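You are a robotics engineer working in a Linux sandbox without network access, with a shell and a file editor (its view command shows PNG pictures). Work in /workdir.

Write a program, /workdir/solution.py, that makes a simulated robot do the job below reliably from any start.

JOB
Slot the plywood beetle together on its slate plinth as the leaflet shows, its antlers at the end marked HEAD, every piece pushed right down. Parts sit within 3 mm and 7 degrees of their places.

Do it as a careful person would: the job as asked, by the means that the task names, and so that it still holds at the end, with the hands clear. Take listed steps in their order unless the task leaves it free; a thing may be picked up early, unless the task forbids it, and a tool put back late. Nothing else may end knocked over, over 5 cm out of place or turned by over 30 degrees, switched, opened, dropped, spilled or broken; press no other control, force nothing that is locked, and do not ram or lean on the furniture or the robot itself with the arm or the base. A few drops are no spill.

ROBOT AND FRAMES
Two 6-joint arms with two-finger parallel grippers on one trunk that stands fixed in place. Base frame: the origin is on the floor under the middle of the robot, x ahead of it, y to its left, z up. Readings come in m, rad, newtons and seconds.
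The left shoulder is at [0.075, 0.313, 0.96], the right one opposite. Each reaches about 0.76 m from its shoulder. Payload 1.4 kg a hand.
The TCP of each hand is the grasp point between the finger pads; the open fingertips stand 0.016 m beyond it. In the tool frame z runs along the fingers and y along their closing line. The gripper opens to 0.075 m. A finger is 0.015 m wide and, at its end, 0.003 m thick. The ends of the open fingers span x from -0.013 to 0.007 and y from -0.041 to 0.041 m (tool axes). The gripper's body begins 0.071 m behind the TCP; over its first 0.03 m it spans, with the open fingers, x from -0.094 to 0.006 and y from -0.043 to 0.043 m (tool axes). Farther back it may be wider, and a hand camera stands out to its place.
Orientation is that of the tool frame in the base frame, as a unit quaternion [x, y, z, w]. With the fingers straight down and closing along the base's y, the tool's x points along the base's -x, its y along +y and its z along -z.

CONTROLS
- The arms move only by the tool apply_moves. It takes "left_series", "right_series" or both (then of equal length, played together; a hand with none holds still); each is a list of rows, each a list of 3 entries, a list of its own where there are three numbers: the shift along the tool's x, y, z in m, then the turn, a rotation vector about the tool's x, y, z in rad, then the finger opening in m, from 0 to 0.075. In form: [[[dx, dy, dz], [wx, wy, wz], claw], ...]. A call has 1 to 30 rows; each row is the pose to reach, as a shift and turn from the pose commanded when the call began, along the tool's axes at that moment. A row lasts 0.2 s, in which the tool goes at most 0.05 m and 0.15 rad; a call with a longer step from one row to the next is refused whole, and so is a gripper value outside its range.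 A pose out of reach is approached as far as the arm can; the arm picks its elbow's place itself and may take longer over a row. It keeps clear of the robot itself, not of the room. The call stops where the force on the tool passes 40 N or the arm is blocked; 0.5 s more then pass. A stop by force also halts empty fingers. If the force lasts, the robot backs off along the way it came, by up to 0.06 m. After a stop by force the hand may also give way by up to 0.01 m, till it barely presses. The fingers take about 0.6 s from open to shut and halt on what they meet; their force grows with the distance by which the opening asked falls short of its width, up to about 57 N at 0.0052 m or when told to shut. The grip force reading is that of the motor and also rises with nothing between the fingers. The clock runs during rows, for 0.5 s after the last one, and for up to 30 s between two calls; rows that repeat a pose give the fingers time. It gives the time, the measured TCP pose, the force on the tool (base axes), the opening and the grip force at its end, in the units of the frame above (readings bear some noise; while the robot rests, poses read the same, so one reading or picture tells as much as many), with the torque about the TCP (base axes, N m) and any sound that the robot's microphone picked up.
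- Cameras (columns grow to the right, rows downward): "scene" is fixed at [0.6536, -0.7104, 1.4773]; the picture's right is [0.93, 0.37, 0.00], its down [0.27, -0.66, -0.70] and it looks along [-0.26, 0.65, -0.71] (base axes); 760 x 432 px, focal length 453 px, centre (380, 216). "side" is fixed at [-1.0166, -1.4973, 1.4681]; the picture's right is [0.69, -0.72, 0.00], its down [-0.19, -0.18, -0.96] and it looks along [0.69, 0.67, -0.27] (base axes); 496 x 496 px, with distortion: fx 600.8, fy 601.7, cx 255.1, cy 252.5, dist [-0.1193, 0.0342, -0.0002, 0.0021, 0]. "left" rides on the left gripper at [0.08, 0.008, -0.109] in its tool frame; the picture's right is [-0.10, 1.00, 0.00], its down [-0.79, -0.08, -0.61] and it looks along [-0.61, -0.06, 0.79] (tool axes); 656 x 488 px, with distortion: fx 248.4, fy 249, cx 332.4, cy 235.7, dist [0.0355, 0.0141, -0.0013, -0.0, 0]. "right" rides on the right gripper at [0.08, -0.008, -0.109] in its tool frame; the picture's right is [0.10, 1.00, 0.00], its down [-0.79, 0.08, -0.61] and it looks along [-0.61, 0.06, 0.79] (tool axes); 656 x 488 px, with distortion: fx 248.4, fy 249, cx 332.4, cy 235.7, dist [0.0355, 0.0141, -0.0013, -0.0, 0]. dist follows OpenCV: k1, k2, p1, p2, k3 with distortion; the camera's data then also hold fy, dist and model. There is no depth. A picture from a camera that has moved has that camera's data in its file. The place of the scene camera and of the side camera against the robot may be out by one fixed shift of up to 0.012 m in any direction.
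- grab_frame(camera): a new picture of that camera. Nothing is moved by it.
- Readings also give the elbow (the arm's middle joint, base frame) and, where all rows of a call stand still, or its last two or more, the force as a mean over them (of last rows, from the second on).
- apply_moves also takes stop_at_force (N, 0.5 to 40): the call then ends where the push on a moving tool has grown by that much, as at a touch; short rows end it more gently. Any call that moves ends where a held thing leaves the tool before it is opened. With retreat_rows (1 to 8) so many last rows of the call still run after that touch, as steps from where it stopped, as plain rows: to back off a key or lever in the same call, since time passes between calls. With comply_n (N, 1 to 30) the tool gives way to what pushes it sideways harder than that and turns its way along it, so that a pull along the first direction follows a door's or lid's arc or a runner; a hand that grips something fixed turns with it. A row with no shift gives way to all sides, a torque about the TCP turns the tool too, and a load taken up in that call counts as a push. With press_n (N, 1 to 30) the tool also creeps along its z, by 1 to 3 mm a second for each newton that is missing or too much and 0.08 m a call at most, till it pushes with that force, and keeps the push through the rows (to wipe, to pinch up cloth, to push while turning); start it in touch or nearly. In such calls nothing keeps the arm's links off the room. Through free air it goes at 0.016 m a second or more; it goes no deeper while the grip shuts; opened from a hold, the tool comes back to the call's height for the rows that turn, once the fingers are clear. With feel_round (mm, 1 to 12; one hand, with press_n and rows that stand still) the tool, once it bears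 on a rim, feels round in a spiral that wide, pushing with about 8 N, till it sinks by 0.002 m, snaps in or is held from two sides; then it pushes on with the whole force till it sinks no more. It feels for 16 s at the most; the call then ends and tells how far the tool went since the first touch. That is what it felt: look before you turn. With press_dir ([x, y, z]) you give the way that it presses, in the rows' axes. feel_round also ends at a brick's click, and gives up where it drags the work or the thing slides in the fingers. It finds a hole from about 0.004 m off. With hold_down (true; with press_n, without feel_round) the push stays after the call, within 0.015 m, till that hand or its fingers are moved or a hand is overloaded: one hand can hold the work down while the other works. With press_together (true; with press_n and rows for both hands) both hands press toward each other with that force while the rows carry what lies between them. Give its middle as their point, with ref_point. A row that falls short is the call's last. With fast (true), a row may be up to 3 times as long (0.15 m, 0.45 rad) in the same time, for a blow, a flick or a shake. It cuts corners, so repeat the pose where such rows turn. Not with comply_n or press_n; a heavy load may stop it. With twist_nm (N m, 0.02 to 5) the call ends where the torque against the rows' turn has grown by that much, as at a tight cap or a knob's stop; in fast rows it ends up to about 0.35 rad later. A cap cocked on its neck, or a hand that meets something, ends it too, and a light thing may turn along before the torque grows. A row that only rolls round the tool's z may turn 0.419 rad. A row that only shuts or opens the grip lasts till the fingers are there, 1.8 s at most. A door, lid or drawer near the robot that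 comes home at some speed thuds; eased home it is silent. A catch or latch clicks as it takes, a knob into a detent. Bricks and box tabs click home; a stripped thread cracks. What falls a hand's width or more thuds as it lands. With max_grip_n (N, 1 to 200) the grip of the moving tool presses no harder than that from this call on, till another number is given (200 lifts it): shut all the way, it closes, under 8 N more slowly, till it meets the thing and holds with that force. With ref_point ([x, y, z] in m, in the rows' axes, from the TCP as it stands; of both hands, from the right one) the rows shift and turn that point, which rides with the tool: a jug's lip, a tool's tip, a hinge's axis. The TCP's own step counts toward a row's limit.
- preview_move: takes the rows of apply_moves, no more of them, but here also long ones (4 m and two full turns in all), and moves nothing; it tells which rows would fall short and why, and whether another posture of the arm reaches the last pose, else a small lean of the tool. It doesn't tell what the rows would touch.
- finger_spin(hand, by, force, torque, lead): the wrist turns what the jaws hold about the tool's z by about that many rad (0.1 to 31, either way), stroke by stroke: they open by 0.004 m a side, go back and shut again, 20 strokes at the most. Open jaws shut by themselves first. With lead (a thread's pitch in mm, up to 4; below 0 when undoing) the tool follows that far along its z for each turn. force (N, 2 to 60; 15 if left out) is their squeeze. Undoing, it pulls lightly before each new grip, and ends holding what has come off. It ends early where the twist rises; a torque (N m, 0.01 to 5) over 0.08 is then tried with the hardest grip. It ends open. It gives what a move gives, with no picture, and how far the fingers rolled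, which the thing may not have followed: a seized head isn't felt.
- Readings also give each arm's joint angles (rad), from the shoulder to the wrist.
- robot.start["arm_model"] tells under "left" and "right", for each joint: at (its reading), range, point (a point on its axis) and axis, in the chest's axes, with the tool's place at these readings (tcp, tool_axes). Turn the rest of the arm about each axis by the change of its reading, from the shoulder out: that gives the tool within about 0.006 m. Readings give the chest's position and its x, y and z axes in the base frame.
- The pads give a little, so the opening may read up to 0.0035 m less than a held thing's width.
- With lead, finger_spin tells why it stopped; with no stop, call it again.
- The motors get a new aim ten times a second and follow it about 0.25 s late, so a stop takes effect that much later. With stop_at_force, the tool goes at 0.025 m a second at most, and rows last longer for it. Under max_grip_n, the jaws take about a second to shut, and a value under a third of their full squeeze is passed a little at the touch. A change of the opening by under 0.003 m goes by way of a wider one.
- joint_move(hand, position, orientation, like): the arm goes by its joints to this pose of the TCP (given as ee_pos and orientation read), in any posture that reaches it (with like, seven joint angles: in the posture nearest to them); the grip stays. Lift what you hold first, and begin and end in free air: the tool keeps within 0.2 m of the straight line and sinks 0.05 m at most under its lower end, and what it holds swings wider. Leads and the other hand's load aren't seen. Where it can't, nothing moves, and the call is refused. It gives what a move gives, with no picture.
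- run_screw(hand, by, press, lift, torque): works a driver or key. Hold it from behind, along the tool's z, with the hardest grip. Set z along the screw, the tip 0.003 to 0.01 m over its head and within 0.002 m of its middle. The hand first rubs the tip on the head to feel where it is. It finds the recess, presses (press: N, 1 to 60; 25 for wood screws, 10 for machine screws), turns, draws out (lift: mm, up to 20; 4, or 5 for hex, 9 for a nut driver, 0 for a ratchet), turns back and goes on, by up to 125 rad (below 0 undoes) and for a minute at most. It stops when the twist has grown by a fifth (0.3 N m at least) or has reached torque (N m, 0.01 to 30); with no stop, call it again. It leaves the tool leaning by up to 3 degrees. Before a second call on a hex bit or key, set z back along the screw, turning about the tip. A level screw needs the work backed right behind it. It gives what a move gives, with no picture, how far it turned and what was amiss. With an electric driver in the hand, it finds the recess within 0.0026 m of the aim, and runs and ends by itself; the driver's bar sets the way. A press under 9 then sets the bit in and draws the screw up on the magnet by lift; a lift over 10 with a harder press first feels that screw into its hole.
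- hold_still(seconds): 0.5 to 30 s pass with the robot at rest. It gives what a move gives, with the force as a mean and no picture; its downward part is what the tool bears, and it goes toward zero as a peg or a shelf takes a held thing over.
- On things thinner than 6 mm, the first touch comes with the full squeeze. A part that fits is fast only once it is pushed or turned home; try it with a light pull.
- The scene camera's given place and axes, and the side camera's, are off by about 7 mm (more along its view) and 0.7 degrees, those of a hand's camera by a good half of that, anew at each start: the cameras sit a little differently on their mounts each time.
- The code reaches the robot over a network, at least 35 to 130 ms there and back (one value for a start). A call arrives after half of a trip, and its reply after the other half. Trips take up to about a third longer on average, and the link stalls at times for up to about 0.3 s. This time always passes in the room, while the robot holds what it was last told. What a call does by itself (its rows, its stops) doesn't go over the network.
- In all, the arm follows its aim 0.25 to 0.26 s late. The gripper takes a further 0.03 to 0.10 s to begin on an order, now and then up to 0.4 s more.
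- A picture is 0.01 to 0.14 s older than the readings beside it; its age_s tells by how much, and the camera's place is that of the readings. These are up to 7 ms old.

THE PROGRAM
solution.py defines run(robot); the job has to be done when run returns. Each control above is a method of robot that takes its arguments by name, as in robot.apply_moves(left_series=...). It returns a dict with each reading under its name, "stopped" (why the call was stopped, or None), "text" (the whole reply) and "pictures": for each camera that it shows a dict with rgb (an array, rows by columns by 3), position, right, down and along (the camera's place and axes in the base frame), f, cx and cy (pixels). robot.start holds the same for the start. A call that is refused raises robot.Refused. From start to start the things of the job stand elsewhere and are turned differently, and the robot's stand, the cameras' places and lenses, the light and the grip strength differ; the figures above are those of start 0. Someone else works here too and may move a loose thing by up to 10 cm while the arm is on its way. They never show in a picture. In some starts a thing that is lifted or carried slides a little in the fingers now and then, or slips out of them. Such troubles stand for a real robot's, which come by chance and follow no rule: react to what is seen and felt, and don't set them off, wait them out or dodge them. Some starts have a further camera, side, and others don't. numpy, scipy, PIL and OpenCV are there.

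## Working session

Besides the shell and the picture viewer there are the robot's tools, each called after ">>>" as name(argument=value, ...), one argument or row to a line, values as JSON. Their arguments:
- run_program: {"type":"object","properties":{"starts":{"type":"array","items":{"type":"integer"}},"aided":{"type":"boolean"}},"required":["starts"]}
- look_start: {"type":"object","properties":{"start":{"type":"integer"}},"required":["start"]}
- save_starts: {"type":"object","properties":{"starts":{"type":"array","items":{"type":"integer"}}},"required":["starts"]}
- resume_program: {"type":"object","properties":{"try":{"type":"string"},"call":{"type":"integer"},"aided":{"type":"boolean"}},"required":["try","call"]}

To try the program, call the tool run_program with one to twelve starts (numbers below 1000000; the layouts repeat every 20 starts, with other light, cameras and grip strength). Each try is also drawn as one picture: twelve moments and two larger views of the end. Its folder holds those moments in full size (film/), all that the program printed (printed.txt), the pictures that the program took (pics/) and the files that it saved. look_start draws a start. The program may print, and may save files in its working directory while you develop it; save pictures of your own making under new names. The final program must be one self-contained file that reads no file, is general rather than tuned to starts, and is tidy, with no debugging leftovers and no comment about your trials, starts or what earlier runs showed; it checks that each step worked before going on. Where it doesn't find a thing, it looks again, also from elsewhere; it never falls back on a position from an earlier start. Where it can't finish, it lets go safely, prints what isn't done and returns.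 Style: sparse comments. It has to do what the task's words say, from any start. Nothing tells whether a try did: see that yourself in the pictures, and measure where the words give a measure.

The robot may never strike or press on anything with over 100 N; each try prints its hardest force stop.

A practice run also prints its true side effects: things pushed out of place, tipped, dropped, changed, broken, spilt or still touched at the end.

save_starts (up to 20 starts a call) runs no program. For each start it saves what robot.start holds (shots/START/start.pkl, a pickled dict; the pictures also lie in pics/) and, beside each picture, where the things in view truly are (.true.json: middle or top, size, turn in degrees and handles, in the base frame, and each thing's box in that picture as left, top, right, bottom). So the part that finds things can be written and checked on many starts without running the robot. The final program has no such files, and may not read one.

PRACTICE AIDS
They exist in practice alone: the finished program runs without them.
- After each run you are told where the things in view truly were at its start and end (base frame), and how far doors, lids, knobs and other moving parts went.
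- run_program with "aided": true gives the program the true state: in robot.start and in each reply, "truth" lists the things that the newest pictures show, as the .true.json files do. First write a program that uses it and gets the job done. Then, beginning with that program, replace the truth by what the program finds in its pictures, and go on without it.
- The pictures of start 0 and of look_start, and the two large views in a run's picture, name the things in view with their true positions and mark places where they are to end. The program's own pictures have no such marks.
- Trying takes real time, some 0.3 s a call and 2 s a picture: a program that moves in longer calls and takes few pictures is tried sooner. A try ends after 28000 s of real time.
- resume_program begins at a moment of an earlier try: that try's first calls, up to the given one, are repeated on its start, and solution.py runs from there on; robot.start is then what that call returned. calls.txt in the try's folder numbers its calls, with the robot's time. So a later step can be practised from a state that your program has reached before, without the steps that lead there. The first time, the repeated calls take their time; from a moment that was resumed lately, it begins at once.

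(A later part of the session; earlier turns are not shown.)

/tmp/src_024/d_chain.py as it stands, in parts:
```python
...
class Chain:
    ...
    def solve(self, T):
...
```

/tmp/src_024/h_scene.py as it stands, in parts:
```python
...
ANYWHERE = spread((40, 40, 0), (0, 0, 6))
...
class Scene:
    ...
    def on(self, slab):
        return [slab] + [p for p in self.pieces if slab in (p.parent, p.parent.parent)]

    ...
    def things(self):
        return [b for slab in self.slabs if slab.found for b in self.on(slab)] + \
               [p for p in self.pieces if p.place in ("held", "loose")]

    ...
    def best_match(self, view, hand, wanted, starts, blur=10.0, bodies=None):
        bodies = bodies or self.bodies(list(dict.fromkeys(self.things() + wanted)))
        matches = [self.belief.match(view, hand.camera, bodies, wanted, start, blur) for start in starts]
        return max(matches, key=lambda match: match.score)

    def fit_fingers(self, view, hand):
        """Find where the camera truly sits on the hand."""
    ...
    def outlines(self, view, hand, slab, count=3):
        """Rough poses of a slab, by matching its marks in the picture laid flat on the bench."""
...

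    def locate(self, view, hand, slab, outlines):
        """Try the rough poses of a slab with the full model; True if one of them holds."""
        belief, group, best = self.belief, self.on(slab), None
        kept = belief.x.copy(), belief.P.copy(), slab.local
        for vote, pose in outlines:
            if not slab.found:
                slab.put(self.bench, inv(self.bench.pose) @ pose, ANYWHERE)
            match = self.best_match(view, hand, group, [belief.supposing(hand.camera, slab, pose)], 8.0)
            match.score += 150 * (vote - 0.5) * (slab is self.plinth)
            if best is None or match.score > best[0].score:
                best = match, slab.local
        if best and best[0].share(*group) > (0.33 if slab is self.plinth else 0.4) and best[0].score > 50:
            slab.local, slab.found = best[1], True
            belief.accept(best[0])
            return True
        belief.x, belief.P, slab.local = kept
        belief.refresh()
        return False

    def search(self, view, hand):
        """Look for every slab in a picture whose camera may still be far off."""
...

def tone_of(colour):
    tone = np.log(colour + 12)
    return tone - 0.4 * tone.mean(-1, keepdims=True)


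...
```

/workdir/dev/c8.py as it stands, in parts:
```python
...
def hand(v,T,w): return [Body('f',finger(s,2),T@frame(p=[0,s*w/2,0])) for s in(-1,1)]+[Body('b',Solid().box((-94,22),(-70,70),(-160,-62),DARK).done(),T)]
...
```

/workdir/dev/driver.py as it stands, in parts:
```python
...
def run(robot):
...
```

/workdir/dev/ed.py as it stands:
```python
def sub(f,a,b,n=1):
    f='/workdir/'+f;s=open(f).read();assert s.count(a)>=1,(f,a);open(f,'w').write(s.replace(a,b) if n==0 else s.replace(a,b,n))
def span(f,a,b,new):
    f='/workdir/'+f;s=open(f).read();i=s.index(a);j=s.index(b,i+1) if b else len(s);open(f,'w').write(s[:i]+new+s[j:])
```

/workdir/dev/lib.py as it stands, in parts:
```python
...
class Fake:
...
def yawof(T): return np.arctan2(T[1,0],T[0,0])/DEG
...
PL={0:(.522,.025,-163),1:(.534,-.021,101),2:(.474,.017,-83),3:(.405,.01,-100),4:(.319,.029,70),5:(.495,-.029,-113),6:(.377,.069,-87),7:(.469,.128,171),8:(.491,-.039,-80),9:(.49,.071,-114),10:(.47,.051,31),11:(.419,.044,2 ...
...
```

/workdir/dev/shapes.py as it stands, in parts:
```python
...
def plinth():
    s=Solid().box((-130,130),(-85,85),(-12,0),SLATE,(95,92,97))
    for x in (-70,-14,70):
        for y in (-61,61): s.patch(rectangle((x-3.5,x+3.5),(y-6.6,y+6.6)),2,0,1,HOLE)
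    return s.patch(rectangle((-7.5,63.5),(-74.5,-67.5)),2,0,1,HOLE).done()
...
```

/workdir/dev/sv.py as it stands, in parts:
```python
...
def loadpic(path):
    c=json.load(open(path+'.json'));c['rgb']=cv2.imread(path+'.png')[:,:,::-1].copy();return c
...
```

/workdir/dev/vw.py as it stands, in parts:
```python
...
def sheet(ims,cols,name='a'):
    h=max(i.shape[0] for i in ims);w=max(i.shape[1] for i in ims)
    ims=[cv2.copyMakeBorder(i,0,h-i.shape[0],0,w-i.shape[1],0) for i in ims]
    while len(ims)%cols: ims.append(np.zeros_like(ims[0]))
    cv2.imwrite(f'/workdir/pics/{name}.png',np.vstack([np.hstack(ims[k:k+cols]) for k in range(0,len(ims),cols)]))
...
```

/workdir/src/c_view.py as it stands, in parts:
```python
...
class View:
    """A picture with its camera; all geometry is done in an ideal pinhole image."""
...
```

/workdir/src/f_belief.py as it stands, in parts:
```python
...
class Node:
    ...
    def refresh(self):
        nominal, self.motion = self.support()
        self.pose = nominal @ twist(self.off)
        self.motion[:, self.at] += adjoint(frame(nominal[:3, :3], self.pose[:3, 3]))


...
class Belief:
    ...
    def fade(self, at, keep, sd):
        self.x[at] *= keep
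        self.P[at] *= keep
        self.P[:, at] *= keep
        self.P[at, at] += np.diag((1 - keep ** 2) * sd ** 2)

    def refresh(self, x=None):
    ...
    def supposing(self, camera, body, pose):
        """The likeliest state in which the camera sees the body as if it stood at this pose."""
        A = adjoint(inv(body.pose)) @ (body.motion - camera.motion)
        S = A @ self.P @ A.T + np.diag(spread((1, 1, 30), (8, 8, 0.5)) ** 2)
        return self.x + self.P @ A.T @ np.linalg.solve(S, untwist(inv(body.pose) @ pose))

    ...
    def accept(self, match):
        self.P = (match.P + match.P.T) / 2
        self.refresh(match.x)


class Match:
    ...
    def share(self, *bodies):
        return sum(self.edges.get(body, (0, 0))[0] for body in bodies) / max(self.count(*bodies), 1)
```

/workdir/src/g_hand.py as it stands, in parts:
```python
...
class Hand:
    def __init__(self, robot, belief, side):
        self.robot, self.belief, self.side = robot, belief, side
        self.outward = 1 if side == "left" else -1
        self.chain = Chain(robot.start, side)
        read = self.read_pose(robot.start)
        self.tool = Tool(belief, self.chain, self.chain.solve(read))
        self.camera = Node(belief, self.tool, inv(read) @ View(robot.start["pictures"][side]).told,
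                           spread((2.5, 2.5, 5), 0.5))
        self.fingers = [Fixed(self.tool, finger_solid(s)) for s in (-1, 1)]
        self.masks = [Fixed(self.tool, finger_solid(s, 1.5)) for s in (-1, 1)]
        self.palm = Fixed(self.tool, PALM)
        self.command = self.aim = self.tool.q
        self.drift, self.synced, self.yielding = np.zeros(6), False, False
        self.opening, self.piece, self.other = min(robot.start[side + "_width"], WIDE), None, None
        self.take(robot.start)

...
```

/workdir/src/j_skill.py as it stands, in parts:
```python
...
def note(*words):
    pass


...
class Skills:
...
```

```bash
cd /workdir; cat dev/driver.py dev/lib.py dev/sv2.py dev/build.py dev/ov.py dev/py dev/sm dev/lg; ls runs | tr '\n' ' '
```

```text
import sys; sys.path.insert(0,'/workdir/dev')
import lib
from lib import *
RESUME={}
def run(robot):
    robot=Counted(robot);st=int(os.getcwd().split('start')[1].split('_')[0])
    if st in RESUME:
        K,robot.n=load('/workdir/runs/'+RESUME[st],robot);K.filled=len(K.scene.seated());K.__class__=J=Job
        class Again(J):
            def __new__(c,r): return K
        lib.Job=Again
    lib.print=lambda *a,**k:(print(*a,**k),k or note('END',*a))
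    lib.run(robot)
import glob as _g,os,sys,pickle,json,time
os.environ.setdefault('OMP_NUM_THREADS','1');os.environ.setdefault('OPENBLAS_NUM_THREADS','1')
for _f in sorted(_g.glob('/workdir/src/[a-z]_*.py')): exec(compile(open(_f).read(),_f,'exec'))
from vw import g,sheet,lab
np.set_printoptions(precision=2,suppress=True,linewidth=200)
class Fake:
    def __init__(s,st): s.start=pickle.load(open(f'/workdir/shots/{st}/start.pkl','rb'))
def truth(st): return json.load(open(f'/workdir/shots/{st}/pics/000_scene.true.json'))['things']
def overlay(v,bodies,wanted,z=2,crop=None,p=.7):
    u,vv=np.meshgrid(np.arange(v.w*z)/z,np.arange(v.h*z)/z)
    U=np.stack([u,vv],-1)
    if crop: U=U[int(crop[1]*z):int(crop[3]*z),int(crop[0]*z):int(crop[2]*z)]
    im=np.ascontiguousarray(g((255*v.sample(U)**(1/GAMMA)).clip(0,255)[:,:,::-1],p))
    if wanted:
        uv=v.edge_points(bodies,wanted,3)[2]
        if crop: uv=uv-crop[:2]
        for a in uv: cv2.circle(im,tuple(np.round(a*z*16).astype(int)),8,(0,255,0),-1,cv2.LINE_AA,4)
    return im
def yawof(T): return np.arctan2(T[1,0],T[0,0])/DEG
LAY={0:(0,0),1:(0,-50),2:(-50,0),3:(-150,0),4:(-200,0),5:(-50,-50),6:(-150,50),7:(-50,50),8:(-50,-50),9:(-50,50),10:(-50,50),11:(-100,0),12:(0,50),13:(-100,50),14:(-150,0),15:(-100,0),16:(-50,-50),17:(-50,-50),18:(-100,0),19:(0,0)}
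PL={0:(.522,.025,-163),1:(.534,-.021,101),2:(.474,.017,-83),3:(.405,.01,-100),4:(.319,.029,70),5:(.495,-.029,-113),6:(.377,.069,-87),7:(.469,.128,171),8:(.491,-.039,-80),9:(.49,.071,-114),10:(.47,.051,31),11:(.419,.044,26),12:(.548,.075,-99),13:(.468,.078,-91),14:(.392,.005,-93),15:(.426,.015,-88),16:(.478,-.094,-178),17:(.467,.003,-177),18:(.39,.008,-93),19:(.522,.07,-165)}
def ideal(st):
    S=Scene(Fake(st));ox,oy=LAY[st]
    S.racks[0].put(S.bench,frame(p=[.545+ox*MM,-.279+oy*MM,0]),ANYWHERE*0);S.racks[1].put(S.bench,frame(p=[.545+ox*MM,.3025+oy*MM,0]),ANYWHERE*0)
    S.plinth.put(S.bench,frame(turn(Z*PL[st][2]*DEG),[*PL[st][:2],0]),ANYWHERE*0)
    for s in S.slabs: s.found=True
    return S
COUNT=[0];LOGF=[None];T0=time.time()
class Counted:
    def __init__(s,r,n=0): s.r,s.n,s.start,s.last=r,n,r.start,None
    def __getattr__(s,k):
        f=getattr(s.r,k)
        if k=='Refused': return f
        def call(**a):
            s.n+=1;s.last=r=f(**a)
            t=' '.join(l[:110] for l in r['text'].split('\n') if l.strip() and not l.strip().startswith(('clock','left_','right_','chest','stops so far','truth')) and 'joints allow' not in l)
            if k!='grab_frame' and (t or r.get('stopped')): note('!!',k,s.n,t[:200] or r.get('stopped'))
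            return r
        return call
REG={}
for _n,_k in KINDS.items(): REG['k'+_n]=_k;REG['s'+_n]=_k.solid
class _P(pickle.Pickler):
    def persistent_id(s,o):
        if isinstance(o,(Counted,Fake)): return 'robot'
        if isinstance(o,(Kind,Solid)): return next((n for n,v in REG.items() if v is o),None)
def dump(o,path): _P(open(path,'wb')).dump(o)
def load(path,robot=None):
    u=pickle.Unpickler(open(path,'rb'));u.persistent_load=lambda n:robot if n=='robot' else REG[n];return u.load()
def show(K,h,v,tag='',z=1.5,crop=None):
    S=K.scene;v.pose=h.camera.pose;th=S.things()
    if crop is None:
        f=h.other.piece or h.piece
        c=np.array([330,160]) if f is None or f is h.piece else v.project(carry(inv(v.pose),f.pose[:3,3])).clip((200,150),(456,338))
        crop=(int(c[0])-200,int(c[1])-150,int(c[0])+200,int(c[1])+150)
    return lab(overlay(v,S.bodies(th),th,z=z,crop=crop),tag)
def note(*w):
    if LOGF[0] is None: LOGF[0]=open('log.txt','w')
    if w[0]=='before look':
        COUNT[0]+=1;_,K,h,v=w;tag=sys._getframe(2).f_code.co_name;dump((K,h,{k:x for k,x in v.picture.items()},tag),'k%03d.pkl'%COUNT[0]);return
    if w[0]=='checkpoint':
        K=w[1];k=len(K.scene.seated());n=K.hands[0].robot.n;dump((K,n),'c%02d.pkl'%k);w=('#####',k,'call',n,'cpu %.0f'%time.process_time())
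    if w[0]=='look':
        _,K,h,v,m=w;tag=sys._getframe(2).f_code.co_name;th=K.scene.things();held=h.piece or h.other.piece
        low=['%s %.2f/%d'%(b.name,m.share(b),m.count(b)) for b in th if m.count(b)>40 and m.share(b)<.35]
        w=('LOOK',COUNT[0],h.side[0],tag,'%.2f/%d'%(m.share(*th),m.count(*th)))+(('held %.2f/%d'%(m.share(held),m.count(held)),held.off/MM) if held else ())+tuple(low)
        tr=h.robot.last.get('truth') if getattr(h.robot,'last',None) else None
        if tr and held:
            c=carry(held.pose,[held.kind.outline[:,0].mean()*0,0,held.kind.height*MM/2]);d=min((np.array(t['centre'])-c for t in tr),key=np.linalg.norm);w+=('true',d/MM)
    with np.printoptions(precision=1): print('%4d'%(time.time()-T0),*w,file=LOGF[0],flush=True)
def relook(run,i,**k):
    K,h,pic,tag=load(f'/workdir/runs/{run}/k{i:03d}.pkl');v=View(pic);m=K.fit(h,v);return K,h,v,m,tag
from sv import *
def replay(run,count=10):
    d='/workdir/runs/%s/pics/'%run;st=int(run.split('start')[1])
    F=Fake(st%20);names=sorted(f[:-4] for f in os.listdir(d) if f.endswith('png') and not f.startswith('000'))[:count]
    K=Skills(F);S=K.scene
    for n in names:
        pic=loadpic(d+n);h=K.hands[n.endswith('right')];v=View(pic)
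        h.tool.q=h.chain.solve(v.told@inv(h.camera.local));K.belief.fade(h.tool.at,.3,DRIFT);K.belief.refresh()
        S.fit_fingers(v,h)
        yield K,h,v,n
import ast,glob,re,sys
HEAD='''"""Slots the plywood beetle together on its plinth.

The hand cameras match a model of the kit against the edges in their pictures. That gives the
poses of the plinth, the racks and the pieces, and also how far the arms are off their readings.
One hand carries a piece and feels it into its slot while the other one watches.
"""
'''
TITLES={'b':'Solids','c':'Pictures','d':'Arm kinematics','e':'The kit','f':'Estimation','g':'Hands','h':'The scene','i':'Planning','j':'Skills','k':'Fitting a piece','m':'The job'}
parts=[]
for f in sorted(glob.glob('/workdir/src/[a-z]_*.py')):
    s=open(f).read();L=s.split('\n');drop=set()
    for n in ast.walk(ast.parse(s)):
        if isinstance(n,ast.Expr) and isinstance(n.value,ast.Call) and getattr(n.value.func,'id','')=='note': drop|=set(range(n.lineno-1,n.end_lineno))
        if isinstance(n,ast.FunctionDef) and n.name in('note','said'): drop|=set(range(n.lineno-1,n.end_lineno+1+(n.name=='note')))
    s='\n'.join(l for i,l in enumerate(L) if i not in drop).strip('\n')
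    k=f.split('/')[-1][0]
    parts.append(('# ---- %s ----\n\n'%TITLES[k] if k in TITLES else '')+s)
out=HEAD+'\n\n\n'.join(parts)+'\n'
compile(out,'solution.py','exec');assert 'note(' not in out and 'said' not in out
open(sys.argv[1] if len(sys.argv)>1 else '/workdir/solution.py','w').write(out);print(len(out.split('\n')),'lines; longest',max(map(len,out.split('\n'))))
from lib import *
run=[r for r in sorted(os.listdir('/workdir/runs')) if r.startswith(sys.argv[1])][0];ims=[]
for i in sys.argv[2:]:
    full=i.endswith('f');K,h,v,m,tag=relook(run,int(i.rstrip('f')))
    ims.append(show(K,h,v,'%s %s %s'%(i,h.side,tag),**(dict(z=.92,crop=(0,0,656,488)) if full else {})))
sheet(ims,2 if len(ims)<5 else 3)
#!/bin/bash
cd /workdir/dev; (echo "from lib import *"; cat) > _s$$.py; timeout ${T:-560} python _s$$.py "$@"; rm -f _s$$.py
#!/bin/bash
for d in /workdir/runs/$1*; do echo "== $(basename $d) $(tail -n1 $d/log.txt | cut -c1-5)s $(grep '#####' $d/log.txt | tail -n1 | cut -c11-)"
awk 'function out(){if(n)printf "%s p%d w%d%s | ",n,p,w,x} /=====/{out(); s=$0; sub(/.*===== /,"",s); split(s,a," "); n=a[1]; if(s~/False/)n=n"(relay)"; if(match(s,/lean -?[1-9][0-9]*/))n=n"/"substr(s,RSTART+5,RLENGTH-5); p=0;w=0;x=""} / peck /{p++} /wiggled/{w++} /refit/{x=x" R"} END{out();print ""}' $d/log.txt; grep -E '!!|END|not seated' $d/log.txt | grep -v 'arm was blocked' | cut -c1-150 | head -4; done
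#!/bin/bash
grep -v 'None [a-z]* joints allow' /workdir/runs/$1*/log.txt | cut -c1-${2:-170}
002_start2 003_start3 004_start4 005_start11 006_start11 007_start14 007_start15 007_start18 007_start3 007_start6 008_start20 008_start31 009_start20 009_start31 010_start23 011_start23 012_start43 012_start44 013_start43 013_start44 014_start34 014_start43 015_start51 015_start54 015_start62 015_start63 016_start62 017_start51 018_start54 019_start60 019_start61 019_start67 019_start68 019_start72 019_start76 019_start79 019_start83 020_start103 020_start104 020_start80 020_start87 020_start88 020_start92 021_start100 021_start107 021_start116 021_start121 021_start132 021_start139 022_start120 022_start140 022_start141 022_start152 022_start161 022_start172 023_start180 023_start181 023_start192 023_start199 024_start200 024_start201 024_start205 024_start207 024_start208 024_start216 024_start217 024_start219 025_start205 025_start208 026_start200 026_start219 027_start220 027_start221 027_start222 027_start225 027_start229 027_start230 027_start232 027_start239 028_start243 028_start244 028_start246 028_start247 028_start248 028_start251 028_start253 028_start254 028_start255 028_start256 028_start257 028_start258 
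```

```bash
cd /workdir; cat dev/sv.py; ls runs/028_start253 | head -30; ls runs/028_start253/pics | head -20; head -c 1500 runs/028_start253/pics/00[1-9]*left.json | head -60; cat runs/028_start253/log.txt; head -20 runs/028_start256/log.txt | cut -c1-200
```

```text
from lib import *
def loadpic(path):
    c=json.load(open(path+'.json'));c['rgb']=cv2.imread(path+'.png')[:,:,::-1].copy();return c
def replay(run,verbose=True):
    d='/workdir/runs/%s/pics/'%run;st=int(run.split('start')[1])
    F=Fake(st%20);names=sorted(f[:-4] for f in os.listdir(d) if f.endswith('png') and not f.startswith('000'))[:6]
    K=Skills(F);S=K.scene
    for n in names:
        pic=loadpic(d+n);h=K.hands[n.endswith('right')];v=View(pic)
        h.tool.q=h.chain.solve(v.told@inv(h.camera.local))[0];K.belief.refresh()
        S.fit_fingers(v,h)
        yield K,h,v,n
if __name__=='__main__':
  for K,h,v,n in replay(sys.argv[1]):
    S=K.scene
    o=S.outlines(v,h,S.plinth)
    print(n,[('%.2f'%s,T[:2,3],round(yawof(T))) for s,T in o[::2]])
    for s,T in o[:2]:
        kept=K.belief.x.copy(),K.belief.P.copy(),S.plinth.local
        if not S.plinth.found: S.plinth.put(S.bench,inv(S.bench.pose)@T,ANYWHERE)
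        m=S.best_match(v,h,[S.plinth],[K.belief.supposing(h.camera,S.plinth,T)],8.)
        print('   %.2f %d %.1f'%(m.share(S.plinth),m.count(S.plinth),m.score))
        K.belief.x,K.belief.P,S.plinth.local=kept;K.belief.refresh()
    print('  found',[s.name for s in S.search(v,h)])
c00.pkl
calls.txt
film
film.png
k001.pkl
k002.pkl
k003.pkl
log.txt
pics
printed.txt
solution.py
000_left.json
000_left.png
000_right.json
000_right.png
000_scene.json
000_scene.png
000_side.json
000_side.png
004_left.json
004_left.png
009_right.json
009_right.png
013_left.json
013_left.png
017_right.json
017_right.png
021_left.json
021_left.png
025_right.json
025_right.png
{"position": [0.2751, 0.2081, 1.1295], "right": [0.0994, 0.9948, 0.0232], "down": [0.6278, -0.0808, 0.7742], "along": [0.772, -0.0625, -0.6325], "f": 248.4, "cx": 332.4, "cy": 235.7, "fy": 249.0, "dist": [0.0355, 0.0141, -0.0013, -0.0, 0], "model": "radial", "age_s": 0.014}  17 survey 0 left ['plinth']
  35 survey 0 right ['plinth']
  51 survey 1 left ['rack']
  66 survey 1 right []
  85 survey 2 left []
 110 survey 2 right []
 149 survey 3 left ['plinth']
 188 survey 3 right []
 207 survey 4 left ['rack', 'rack']
 223 survey 4 right []
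 223 ##### 0 call 33 cpu 41
 224 ===== leg arch left True cost 1.7 lean 0 tilt 24 [-14.4   0.   47.2] 
 251 refit leg arch -21.4 0.18 [ 9.7 -0.1  0.  67.5  0.2 -2.2]
 251 LOOK 1 l grasp 0.17/2005 rack 0.20/1010 leg arch 0.11/210 leg arch 0.02/229 leg arch 0.17/239 spine 0.31/181 name plate 0.01/41 wing case 0.13/73
 260 watch 2.6 [-1.2 -0.6  0.8  0.8  0.7 -1.6]
 279 refit leg arch 9.1 0.19 [-9.3  0.1 -0.   8.4 -0.5 -2. ]
 279 LOOK 2 l seek 0.25/1762 rack 0.23/732 leg arch 0.10/231 leg arch 0.22/148 leg arch 0.28/82 spine 0.21/110 wing case 0.25/126 wing case 0.28/96
 294 watch 2.3 [ 0.4 -1.7  2.1  0.6 -0.3  0.5]
 305 refit plinth 21.4 0.19 [  4.2 -10.5   0.7   0.3  -0.4 -10. ]
 307 refit leg arch 24.1 0.22 [ -27.1   -0.1   -0.  -157.3   -1.1    1.8]
 307 LOOK 3 r seek 0.15/1785 rack 0.19/872 leg arch 0.10/190 leg arch 0.09/125 leg arch 0.07/76 spine 0.02/83 name plate 0.18/72 wing case 0.13/96 plinth 0.18/230
 307 END Stopped: the leg arch is not to be found. Not done: leg arch, leg arch, leg arch, spine, large rib, large rib, large rib, middle rib, middle rib, neck shield, tail rib, antlers, head piece, wing case, wing case, name plate.
  19 survey 0 left ['rack', 'plinth']
  43 survey 0 right ['plinth', 'rack']
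  66 survey 1 left ['rack']
  82 survey 1 right []
 110 survey 2 left ['plinth', 'rack']
 152 survey 2 right ['plinth']
 188 survey 3 left ['rack', 'plinth', 'rack']
 210 survey 3 right ['rack']
 210 ##### 0 call 27 cpu 36
 212 ===== leg arch right True cost 0.7 lean 0 tilt 0 [-6.  0. 47.] 
 232 LOOK 1 r grasp 0.56/1921
 239 grasp miss [ 0.6  0.2 -1.1] [0. 0. 0. 0. 0. 0.]
 243 in [ 0.1 -0.6  0.9] [ 0.6 -1.   2.3]
 247 width 0.0056
 278 watch 6.2 [-0.8 -1.7  2.2  0.  -0.5 -0.3]
 296 LOOK 2 l observe 0.59/1024 held 0.45/106 [  2.6   0.   -2.8   0.4 108.2   1.2] true [-5.4  8.8  1.7]
 302 refit plinth 46.7 0.22 [ -7.    4.4   0.4  -0.9   0.9 -19.2]
 302 LOOK 3 r observe 0.21/547 held 0.44/147 [  2.6   0.   -2.8   0.4 108.2   1.2] rack 0.20/69 plinth 0.11/331 true [-4.9  9.5  2.3]
 312 peck [ 0.4 -1.   7.9 -4.8  2.1  1. ] [ 0.6 -0.3  4.4] [0. 0. 0. 0. 0. 0.]
 315 nudge [ 0.7 -1.1  7.5 -6.3  0.8  1. ] [3.4 0.6 6.3]
```

```bash
cd /workdir; cat > dev/svb.py <<'EOF'
from sv import *
import multiprocessing as mp
def pose_to(K,pic,n):
    h=K.hands[n.endswith('right')];v=View(pic)
    h.tool.q=h.chain.solve(v.told@inv(h.camera.local));K.belief.fade(h.tool.at,.3,DRIFT);K.belief.refresh()
    return h,v
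def one(run):
    t=time.process_time()
    d='/workdir/runs/%s/pics/'%run;st=int(run.split('start')[1])
    F=Fake(st%20)
    for s in ('left','right'):
        if os.path.exists(d+'000_%s.json'%s):
            pass
    names=sorted(f[:-4] for f in os.listdir(d) if f.endswith('png') and not f.startswith('000'))[:6]
    K=Skills(F);S=K.scene;pics=[loadpic(d+n) for n in names];log=[]
    for k,(n,pic) in enumerate(zip(names,pics)):
        h,v=pose_to(K,pic,n);S.fit_fingers(v,h)
        seen=K.sight(h,v,k//2) if hasattr(K,'sight') else S.search(v,h)
        log.append(''.join('RLP'[S.slabs.index(s)] for s in seen) or '-')
    sh=[]
    for n,pic in zip(names,pics):
        h,v=pose_to(K,pic,n);th=S.things()
        m=S.best_match(v,h,th,[None]) if th else None
        sh.append('%.2f/%.2f'%(m.share(*th),m.share(S.plinth)) if m else '-')
    p=S.plinth.pose;e=(p[:2,3]-PL[st%20][:2])/MM;dy=(yawof(p)-PL[st%20][2]+180)%360-180
    bad=min(float(s[:4]) if s!='-' else 0 for s in sh)<.42 or not all(s.found for s in S.slabs)
    return '%s %-14s %-26s %s pl %4.0f %4.0f %5.1f  %.0fs'%('*' if bad else ' ',run,' '.join(log),' '.join(sh),*e,dy,time.process_time()-t)
if __name__=='__main__':
    runs=[r for r in sorted(os.listdir('/workdir/runs')) if any(r.startswith(a) for a in sys.argv[1:]) and os.path.exists('/workdir/runs/%s/pics/000_left.png'%r) and len(os.listdir('/workdir/runs/%s/pics'%r))>19]
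    with mp.Pool(2) as P:
        for r in P.imap(one,runs): print(r,flush=True)
EOF
cd dev; timeout 570 python svb.py 028 027 024 023 022 021 2>&1 | tee /tmp/svb_old.txt
```

```text
  021_start100   PLR PRL LP R PLR PR        0.59/0.50 0.58/0.52 0.61/0.56 0.58/0.59 0.60/0.60 0.58/0.68 pl   -3    7   1.0  25s
  021_start107   PL RPL L R L PR            0.53/0.46 0.61/0.55 0.52/0.26 0.62/0.43 0.44/0.25 0.60/0.60 pl  -14   -1  -0.6  24s
  021_start116   LP LR L R PL PLR           0.57/0.48 0.58/0.44 0.62/0.43 0.56/0.19 0.59/0.50 0.54/0.54 pl   -6   10   2.0  23s
  021_start121   LP PRL L R PL PR           0.55/0.57 0.59/0.58 0.55/0.48 0.56/0.47 0.53/0.39 0.55/0.63 pl  -10   10   1.4  21s
  021_start132   PL PRL L R PLR PR          0.62/0.57 0.59/0.65 0.60/0.35 0.59/0.52 0.60/0.59 0.53/0.50 pl    1   -1  -0.4  27s
  021_start139   PLR PRL LP R PL PR         0.57/0.55 0.55/0.55 0.60/0.57 0.56/0.50 0.59/0.53 0.53/0.56 pl  -13    9   0.5  25s
  022_start120   PL PRL LP R PLR PR         0.60/0.53 0.63/0.61 0.61/0.54 0.62/0.59 0.59/0.57 0.63/0.73 pl   -6    1  -0.2  28s
  022_start140   PL PRL L R PL PR           0.55/0.56 0.56/0.50 0.57/0.50 0.56/0.45 0.56/0.55 0.55/0.60 pl   -4    8   0.9  27s
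  022_start141   LP PLR LP PR PLR PLR       0.60/0.64 0.62/0.60 0.62/0.61 0.59/0.59 0.60/0.48 0.59/0.68 pl  -12    6   0.8  21s
  022_start152   PL PRL L R PLR PR          0.58/0.52 0.63/0.67 0.57/0.33 0.62/0.60 0.58/0.55 0.57/0.53 pl    1    8   0.7  24s
  022_start161   LP PRL LP R PL PR          0.61/0.69 0.53/0.53 0.61/0.57 0.51/0.35 0.60/0.50 0.50/0.52 pl  -10    9   1.1  21s
  022_start172   PL RPL L R PR PR           0.54/0.49 0.57/0.61 0.52/0.26 0.56/0.49 0.53/0.46 0.52/0.45 pl    7    5  -0.1  20s
  023_start180   PLR PRL L R PLR PLR        0.57/0.51 0.60/0.57 0.60/0.47 0.59/0.57 0.58/0.49 0.60/0.69 pl   -4    2   0.4  21s
  023_start181   LP PRL LP R PL PLR         0.56/0.59 0.60/0.60 0.57/0.56 0.57/0.41 0.56/0.48 0.58/0.66 pl  -12    9   0.9  20s
  023_start192   PL PRL L R PLR PR          0.61/0.56 0.62/0.68 0.58/0.35 0.61/0.55 0.59/0.56 0.57/0.54 pl    3    6   0.3  22s
  023_start199   PLR PRL LP R PLR PR        0.54/0.54 0.61/0.65 0.55/0.50 0.60/0.49 0.53/0.49 0.58/0.66 pl  -13    9   0.7  22s
  024_start200   PLR PRL LP R PLR PR        0.61/0.54 0.59/0.54 0.63/0.58 0.59/0.51 0.61/0.59 0.60/0.69 pl   -4    8   0.9  24s
  024_start201   LP PLR L R L PLR           0.52/0.54 0.59/0.58 0.53/0.46 0.56/0.39 0.52/0.39 0.56/0.63 pl  -14    9   1.1  21s
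  024_start205   LP PLR L R PL PLR          0.54/0.58 0.61/0.55 0.53/0.21 0.59/0.36 0.56/0.57 0.54/0.48 pl  -14   11   0.9  24s
  024_start207   PLR RP L R RL PR           0.51/0.49 0.57/0.51 0.49/0.25 0.59/0.37 0.46/0.27 0.57/0.56 pl  -13   -2  -0.6  22s
  024_start208   LP PLR L R PL PR           0.61/0.61 0.55/0.56 0.61/0.24 0.52/0.13 0.58/0.47 0.47/0.43 pl   -3   -9  -1.7  21s
  024_start216   LP LR L R PL PR            0.59/0.51 0.57/0.44 0.63/0.47 0.56/0.20 0.61/0.55 0.53/0.55 pl   -6    8   1.7  21s
  024_start217   PL PLR L R PL PLR          0.58/0.56 0.60/0.59 0.59/0.44 0.60/0.47 0.59/0.55 0.55/0.56 pl   -4    6   1.0  23s
  024_start219   LPR RP LP R PLR PR         0.58/0.53 0.60/0.63 0.60/0.56 0.59/0.54 0.59/0.55 0.56/0.62 pl  -17   12   0.7  24s
  027_start220   PL PRL LP R PL PR          0.56/0.49 0.62/0.57 0.58/0.50 0.62/0.60 0.58/0.54 0.62/0.71 pl   -8    2   0.2  23s
  027_start221   LP PRL LP R PL PLR         0.58/0.67 0.60/0.60 0.59/0.60 0.56/0.42 0.58/0.52 0.57/0.64 pl  -12   10   1.0  21s
  027_start222   PL PLR L R PLR PR          0.59/0.61 0.62/0.64 0.60/0.29 0.61/0.42 0.56/0.40 0.56/0.51 pl    6    4   0.8  22s
  027_start225   LP PLR L R PL PR           0.59/0.62 0.56/0.52 0.58/0.21 0.56/0.32 0.61/0.67 0.51/0.46 pl  -15    9   1.4  22s
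  027_start229   PRL PR L R PR PR           0.57/0.53 0.55/0.44 0.56/0.14 0.56/0.06 0.53/0.49 0.54/0.48 pl   -6   -1  -0.1  22s
  027_start230   PLR PLR L R PLR PR         0.60/0.48 0.57/0.50 0.61/0.43 0.58/0.50 0.59/0.57 0.58/0.64 pl   -5   -5  -0.9  25s
  027_start232   PL PLR L R PLR PR          0.58/0.53 0.64/0.69 0.57/0.34 0.63/0.58 0.57/0.52 0.61/0.56 pl   -1   -7  -1.3  28s
  027_start239   PLR PR LP R PLR PLR        0.54/0.51 0.64/0.68 0.57/0.49 0.62/0.56 0.53/0.48 0.62/0.68 pl  -14    9   0.6  25s
  028_start243   LR PR L R PR PR            0.56/0.21 0.55/0.52 0.61/0.03 0.55/0.00 0.54/0.43 0.52/0.47 pl    3  -10  -2.6  23s
  028_start244   L R L R PR PLR             0.58/0.40 0.60/0.44 0.61/0.00 0.61/0.00 0.49/0.36 0.55/0.49 pl    4   -4  -0.5  23s
  028_start246   LR R L - PR PR             0.56/0.36 0.59/0.56 0.61/0.00 0.57/0.00 0.47/0.41 0.53/0.52 pl    1    3   0.1  21s
  028_start247   PLR RPL L R L PR           0.52/0.50 0.62/0.59 0.52/0.31 0.63/0.43 0.46/0.26 0.61/0.64 pl  -13    0  -0.6  25s
  028_start248   LP PLR L R L PR            0.57/0.60 0.54/0.56 0.61/0.21 0.53/0.22 0.59/0.44 0.48/0.51 pl   -1   -8  -1.3  23s
  028_start251   PLR PRL L R PRL PR         0.60/0.46 0.60/0.54 0.60/0.24 0.60/0.00 0.58/0.58 0.53/0.58 pl    1   19   2.6  18s
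* 028_start253   P P L - - -                0.13/0.37 0.31/0.50 0.57/0.02 0.04/0.04 0.13/0.22 0.21/0.20 pl  -55   14  12.3  17s
  028_start254   LR PRL L R PR PLR          0.57/0.40 0.60/0.56 0.62/0.00 0.59/0.00 0.46/0.36 0.54/0.54 pl   -1    0  -0.3  20s
  028_start255   PL PR L R PR PR            0.60/0.40 0.63/0.64 0.67/0.00 0.58/0.32 0.57/0.45 0.53/0.49 pl   -5   -7  -0.9  20s
* 028_start256   LP PL L - PL -             0.57/0.49 0.48/0.38 0.60/0.38 0.15/0.15 0.57/0.48 0.37/0.31 pl    7   14   3.4  20s
* 028_start257   PL P L - PL P              0.52/0.52 0.53/0.54 0.56/0.40 0.41/0.41 0.56/0.52 0.37/0.43 pl  -20   -7  -1.0  17s
* 028_start258   PL PR L R L PR             0.36/0.38 0.50/0.49 0.58/0.13 0.60/0.00 0.36/0.27 0.47/0.47 pl    9   25   1.7  17s
```

```bash
cd /workdir; grep survey runs/028_start25[78]/log.txt; cd dev; cat > _t.py <<'EOF'
from svb import *
ims=[]
for run in ['028_start256','028_start257','028_start258']:
    d='/workdir/runs/%s/pics/'%run
    names=sorted(f[:-4] for f in os.listdir(d) if f.endswith('png') and not f.startswith('000'))[:6]
    for n in (names[0],names[1],names[3]):
        ims.append(lab(g(cv2.imread(d+n+'.png'),.7),run[-3:]+n))
sheet(ims,3)
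EOF
python _t.py
```

```text
runs/028_start257/log.txt:  37 survey 0 left ['plinth', 'rack']
runs/028_start257/log.txt:  74 survey 0 right ['plinth', 'rack', 'rack']
runs/028_start257/log.txt:  91 survey 1 left ['rack']
runs/028_start257/log.txt: 108 survey 1 right ['rack']
runs/028_start257/log.txt: 129 survey 2 left ['plinth', 'rack']
runs/028_start257/log.txt: 148 survey 2 right ['plinth', 'rack', 'rack']
runs/028_start258/log.txt:  19 survey 0 left ['plinth', 'rack']
runs/028_start258/log.txt:  44 survey 0 right ['plinth', 'rack']
runs/028_start258/log.txt:  69 survey 1 left ['rack']
runs/028_start258/log.txt:  85 survey 1 right ['rack']
runs/028_start258/log.txt: 112 survey 2 left ['rack']
runs/028_start258/log.txt: 153 survey 2 right ['plinth', 'rack']
```

View /workdir/pics/a.png

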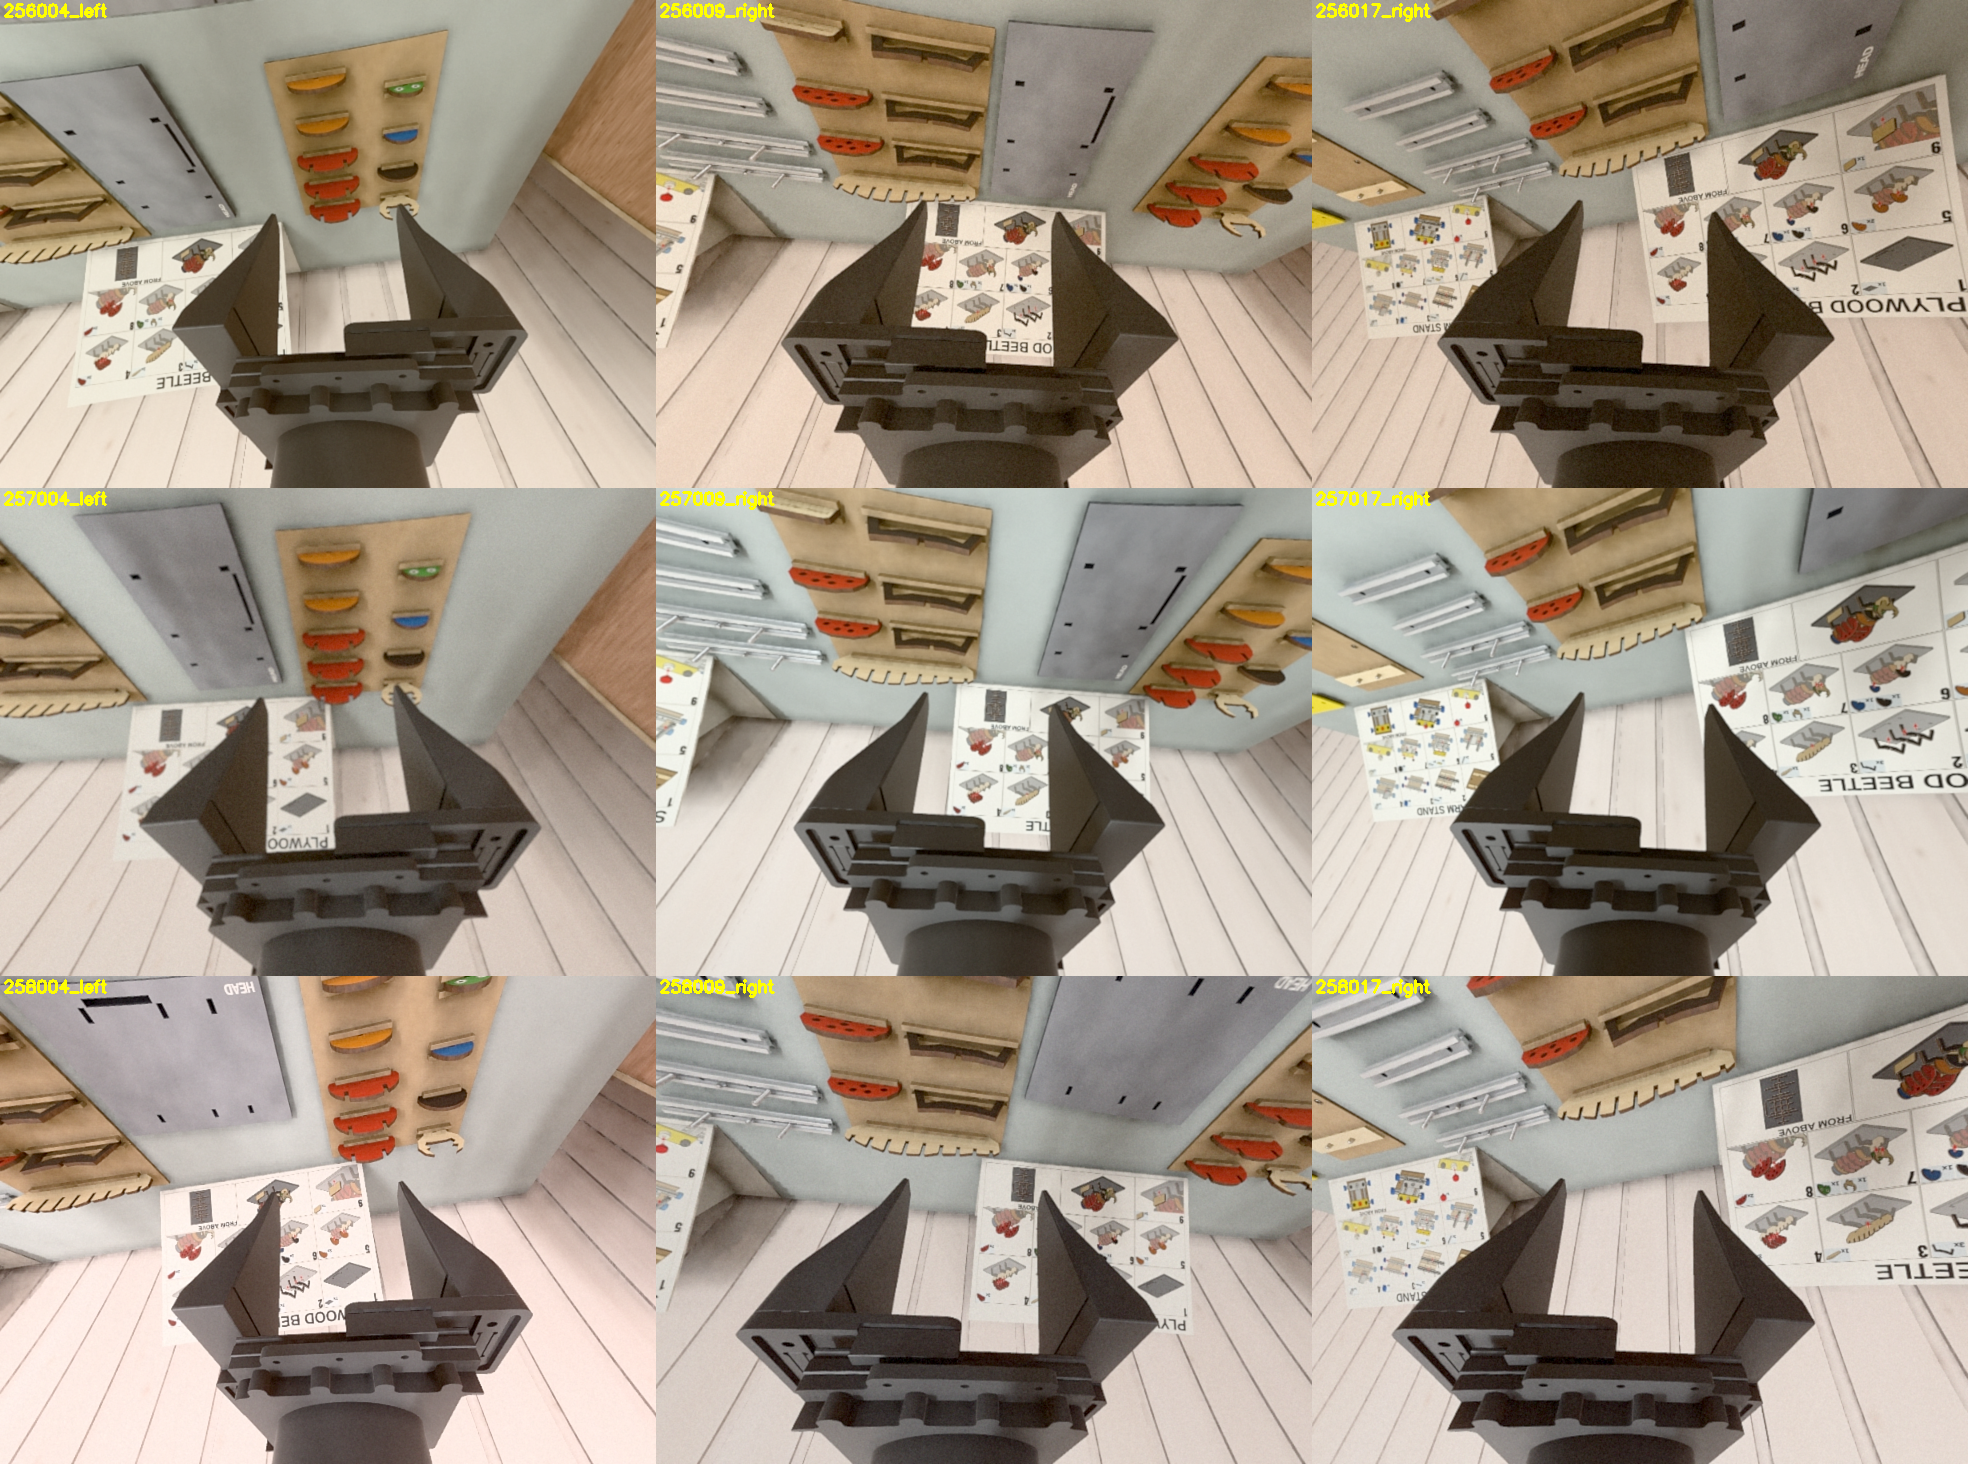

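```bash
cd /workdir; cp -r src /tmp/src_028; cd dev; cat > _e.py <<'EOF'
from ed import *
span('h_scene.py','    def locate(','def tone_of','''    def locate(self, view, hand, slab):
        """The best of the rough poses of a slab, tried with the full model; None if it does not hold."""
        group, trials = self.on(slab), []
        for vote, pose in self.outlines(view, hand, slab):
            if vote > 0.42:
                if not slab.found:
                    slab.put(self.bench, inv(self.bench.pose) @ pose, ANYWHERE)
                match = self.best_match(view, hand, group, [self.belief.supposing(hand.camera, slab, pose)], 8.0)
                trials.append((match.score + 150 * (vote - 0.5) * (slab is self.plinth), match, slab, slab.local))
        note("trials", slab.name, [("%.0f" % t[0], "%.2f" % t[1].share(*group)) for t in trials])
        best = max(trials, key=lambda trial: trial[0], default=None)
        return best if best and best[0] > 50 and best[1].share(*group) > (0.33 if slab is self.plinth else 0.42) else None

    def search(self, view, hand):
        """Find the slabs in a picture whose camera may still be far off. The racks tell most, so they come first."""
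        seen = []
        for slabs in (self.racks, self.racks, [self.plinth]):
            wanted = [slab for slab in slabs if slab not in seen and (hand.bearings or slab in self.racks)]
            trials = [trial for trial in (self.locate(view, hand, slab) for slab in wanted) if trial]
            if trials:
                _, match, slab, slab.local = max(trials, key=lambda trial: trial[0])
                slab.found = hand.bearings = True
                self.belief.accept(match)
                seen.append(slab)
        return seen


''')
sub('g_hand.py','self.drift, self.synced, self.yielding = np.zeros(6), False, False','self.drift, self.synced, self.yielding, self.bearings = np.zeros(6), False, False, False')
EOF
cat ed.py; python _e.py; sed -n '/def locate/,/def tone_of/p' ../src/h_scene.py | tail -20; sed -i 's/^def one(run):/import lib\nTR=[]\nlib.note=lambda *w: TR.append(w)\ndef one(run):\n    TR.clear()/; s/^    bad=/    fl=next(([float(a) for a,_ in w[2][:2]] for w in TR if w[1]=="plinth" and w[2] and max(float(a) for a,_ in w[2])>50),None)\n    bad=/; s/  %.0fs'"'"'%(/  %.0fs %s'"'"'%(/; s/time.process_time()-t)$/time.process_time()-t,fl)/' svb.py; timeout 570 python svb.py 028 027 024 2>&1 | tee /tmp/svb_new.txt
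```

```text
def sub(f,a,b,n=1):
    f='/workdir/'+f;s=open(f).read();assert s.count(a)>=1,(f,a);open(f,'w').write(s.replace(a,b) if n==0 else s.replace(a,b,n))
def span(f,a,b,new):
    f='/workdir/'+f;s=open(f).read();i=s.index(a);j=s.index(b,i+1) if b else len(s);open(f,'w').write(s[:i]+new+s[j:])
            belief.accept(best[0])
            return True
        belief.x, belief.P, slab.local = kept
        belief.refresh()
        return False

    def search(self, view, hand):
        """Look for every slab in a picture whose camera may still be far off."""
        todo, seen = list(self.slabs), []
        while todo:
            outlines = {slab: self.outlines(view, hand, slab) for slab in todo}
            for slab in sorted(todo, key=lambda s: -outlines[s][0][0]):
                todo.remove(slab)
                if self.locate(view, hand, slab, [o for o in outlines[slab] if o[0] > 0.42]):
                    seen.append(slab)
                    break
        return seen


def tone_of(colour):
  024_start200   PLR PRL LP R PLR PR        0.61/0.54 0.59/0.54 0.63/0.58 0.59/0.51 0.61/0.59 0.60/0.69 pl   -4    8   0.9  17s None
  024_start201   LP PLR L R L PLR           0.52/0.54 0.59/0.58 0.53/0.46 0.56/0.39 0.52/0.39 0.56/0.63 pl  -14    9   1.1  17s None
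  024_start205   LP PLR L R PL PLR          0.54/0.58 0.61/0.55 0.53/0.21 0.59/0.36 0.56/0.57 0.54/0.48 pl  -14   11   0.9  19s None
  024_start207   PLR RP L R RL PR           0.51/0.49 0.57/0.51 0.49/0.25 0.59/0.37 0.46/0.27 0.57/0.56 pl  -13   -2  -0.6  17s None
  024_start208   LP PLR L R PL PR           0.61/0.61 0.55/0.56 0.61/0.24 0.52/0.13 0.58/0.47 0.47/0.43 pl   -3   -9  -1.7  21s None
  024_start216   LP LR L R PL PR            0.59/0.51 0.57/0.44 0.63/0.47 0.56/0.20 0.61/0.55 0.53/0.55 pl   -6    8   1.7  19s None
  024_start217   PL PLR L R PL PLR          0.58/0.56 0.60/0.59 0.59/0.44 0.60/0.47 0.59/0.55 0.55/0.56 pl   -4    6   1.0  18s None
  024_start219   LPR RP LP R PLR PR         0.58/0.53 0.60/0.63 0.60/0.56 0.59/0.54 0.59/0.55 0.56/0.62 pl  -17   12   0.7  21s None
  027_start220   PL PRL LP R PL PR          0.56/0.49 0.62/0.57 0.58/0.50 0.62/0.60 0.58/0.54 0.62/0.71 pl   -8    2   0.2  21s None
  027_start221   LP PRL LP R PL PLR         0.58/0.67 0.60/0.60 0.59/0.60 0.56/0.42 0.58/0.52 0.57/0.64 pl  -12   10   1.0  20s None
  027_start222   PL PLR L R PLR PR          0.59/0.61 0.62/0.64 0.60/0.29 0.61/0.42 0.56/0.40 0.56/0.51 pl    6    4   0.8  19s None
  027_start225   LP PLR L R PL PR           0.59/0.62 0.56/0.52 0.58/0.21 0.56/0.32 0.61/0.67 0.51/0.46 pl  -15    9   1.4  20s None
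  027_start229   PRL PR L R PR PR           0.57/0.53 0.55/0.44 0.56/0.14 0.56/0.06 0.53/0.49 0.54/0.48 pl   -6   -1  -0.1  21s None
  027_start230   PLR PLR L R PLR PR         0.60/0.48 0.57/0.50 0.61/0.43 0.58/0.50 0.59/0.57 0.58/0.64 pl   -5   -5  -0.9  21s None
  027_start232   PL PLR L R PLR PR          0.58/0.53 0.64/0.69 0.57/0.34 0.63/0.58 0.57/0.52 0.61/0.56 pl   -1   -7  -1.3  22s None
  027_start239   PLR PR LP R PLR PLR        0.54/0.51 0.64/0.68 0.57/0.49 0.62/0.56 0.53/0.48 0.62/0.68 pl  -14    9   0.6  20s None
  028_start243   LR PR L R PR PR            0.56/0.21 0.55/0.52 0.61/0.03 0.55/0.00 0.54/0.43 0.52/0.47 pl    3  -10  -2.6  21s None
  028_start244   L R L R PR PLR             0.58/0.40 0.60/0.44 0.61/0.00 0.61/0.00 0.49/0.36 0.55/0.49 pl    4   -4  -0.5  19s None
  028_start246   LR R L - PR PR             0.56/0.36 0.59/0.56 0.61/0.00 0.57/0.00 0.47/0.41 0.53/0.52 pl    1    3   0.1  21s None
  028_start247   PLR RPL L R L PR           0.52/0.50 0.62/0.59 0.52/0.31 0.63/0.43 0.46/0.26 0.61/0.64 pl  -13    0  -0.6  25s None
  028_start248   LP PLR L R L PR            0.57/0.60 0.54/0.56 0.61/0.21 0.53/0.22 0.59/0.44 0.48/0.51 pl   -1   -8  -1.3  29s None
  028_start251   PLR PRL L R PRL PR         0.60/0.46 0.60/0.54 0.60/0.24 0.60/0.00 0.58/0.58 0.53/0.58 pl    1   19   2.6  27s None
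* 028_start253   P P L - - -                0.13/0.37 0.31/0.50 0.57/0.02 0.04/0.04 0.13/0.22 0.21/0.20 pl  -55   14  12.3  20s None
  028_start254   LR PRL L R PR PLR          0.57/0.40 0.60/0.56 0.62/0.00 0.59/0.00 0.46/0.36 0.54/0.54 pl   -1    0  -0.3  23s None
  028_start255   PL PR L R PR PR            0.60/0.40 0.63/0.64 0.67/0.00 0.58/0.32 0.57/0.45 0.53/0.49 pl   -5   -7  -0.9  26s None
* 028_start256   LP PL L - PL -             0.57/0.49 0.48/0.38 0.60/0.38 0.15/0.15 0.57/0.48 0.37/0.31 pl    7   14   3.4  28s None
* 028_start257   PL P L - PL P              0.52/0.52 0.53/0.54 0.56/0.40 0.41/0.41 0.56/0.52 0.37/0.43 pl  -20   -7  -1.0  28s None
* 028_start258   PL PR L R L PR             0.36/0.38 0.50/0.49 0.58/0.13 0.60/0.00 0.36/0.27 0.47/0.47 pl    9   25   1.7  28s NoneTraceback (most recent call last):
  File "/workdir/dev/_e.py", line 2, in <module>
    span('h_scene.py','    def locate(','def tone_of','''    def locate(self, view, hand, slab):
    ~~~~^^^^^^^^^^^^^^^^^^^^^^^^^^^^^^^^^^^^^^^^^^^^^^^^^^^^^^^^^^^^^^^^^^^^^^^^^^^^^^^^^^^^^^^^
            """The best of the rough poses of a slab, tried with the full model; None if it does not hold."""
            ^^^^^^^^^^^^^^^^^^^^^^^^^^^^^^^^^^^^^^^^^^^^^^^^^^^^^^^^^^^^^^^^^^^^^^^^^^^^^^^^^^^^^^^^^^^^^^^^^
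    ...<24 lines>...
    
    
    ''')
    ^^^^
  File "/workdir/dev/ed.py", line 4, in span
    f='/workdir/'+f;s=open(f).read();i=s.index(a);j=s.index(b,i+1) if b else len(s);open(f,'w').write(s[:i]+new+s[j:])
                      ~~~~^^^
FileNotFoundError: [Errno 2] No such file or directory: '/workdir/h_scene.py'
```

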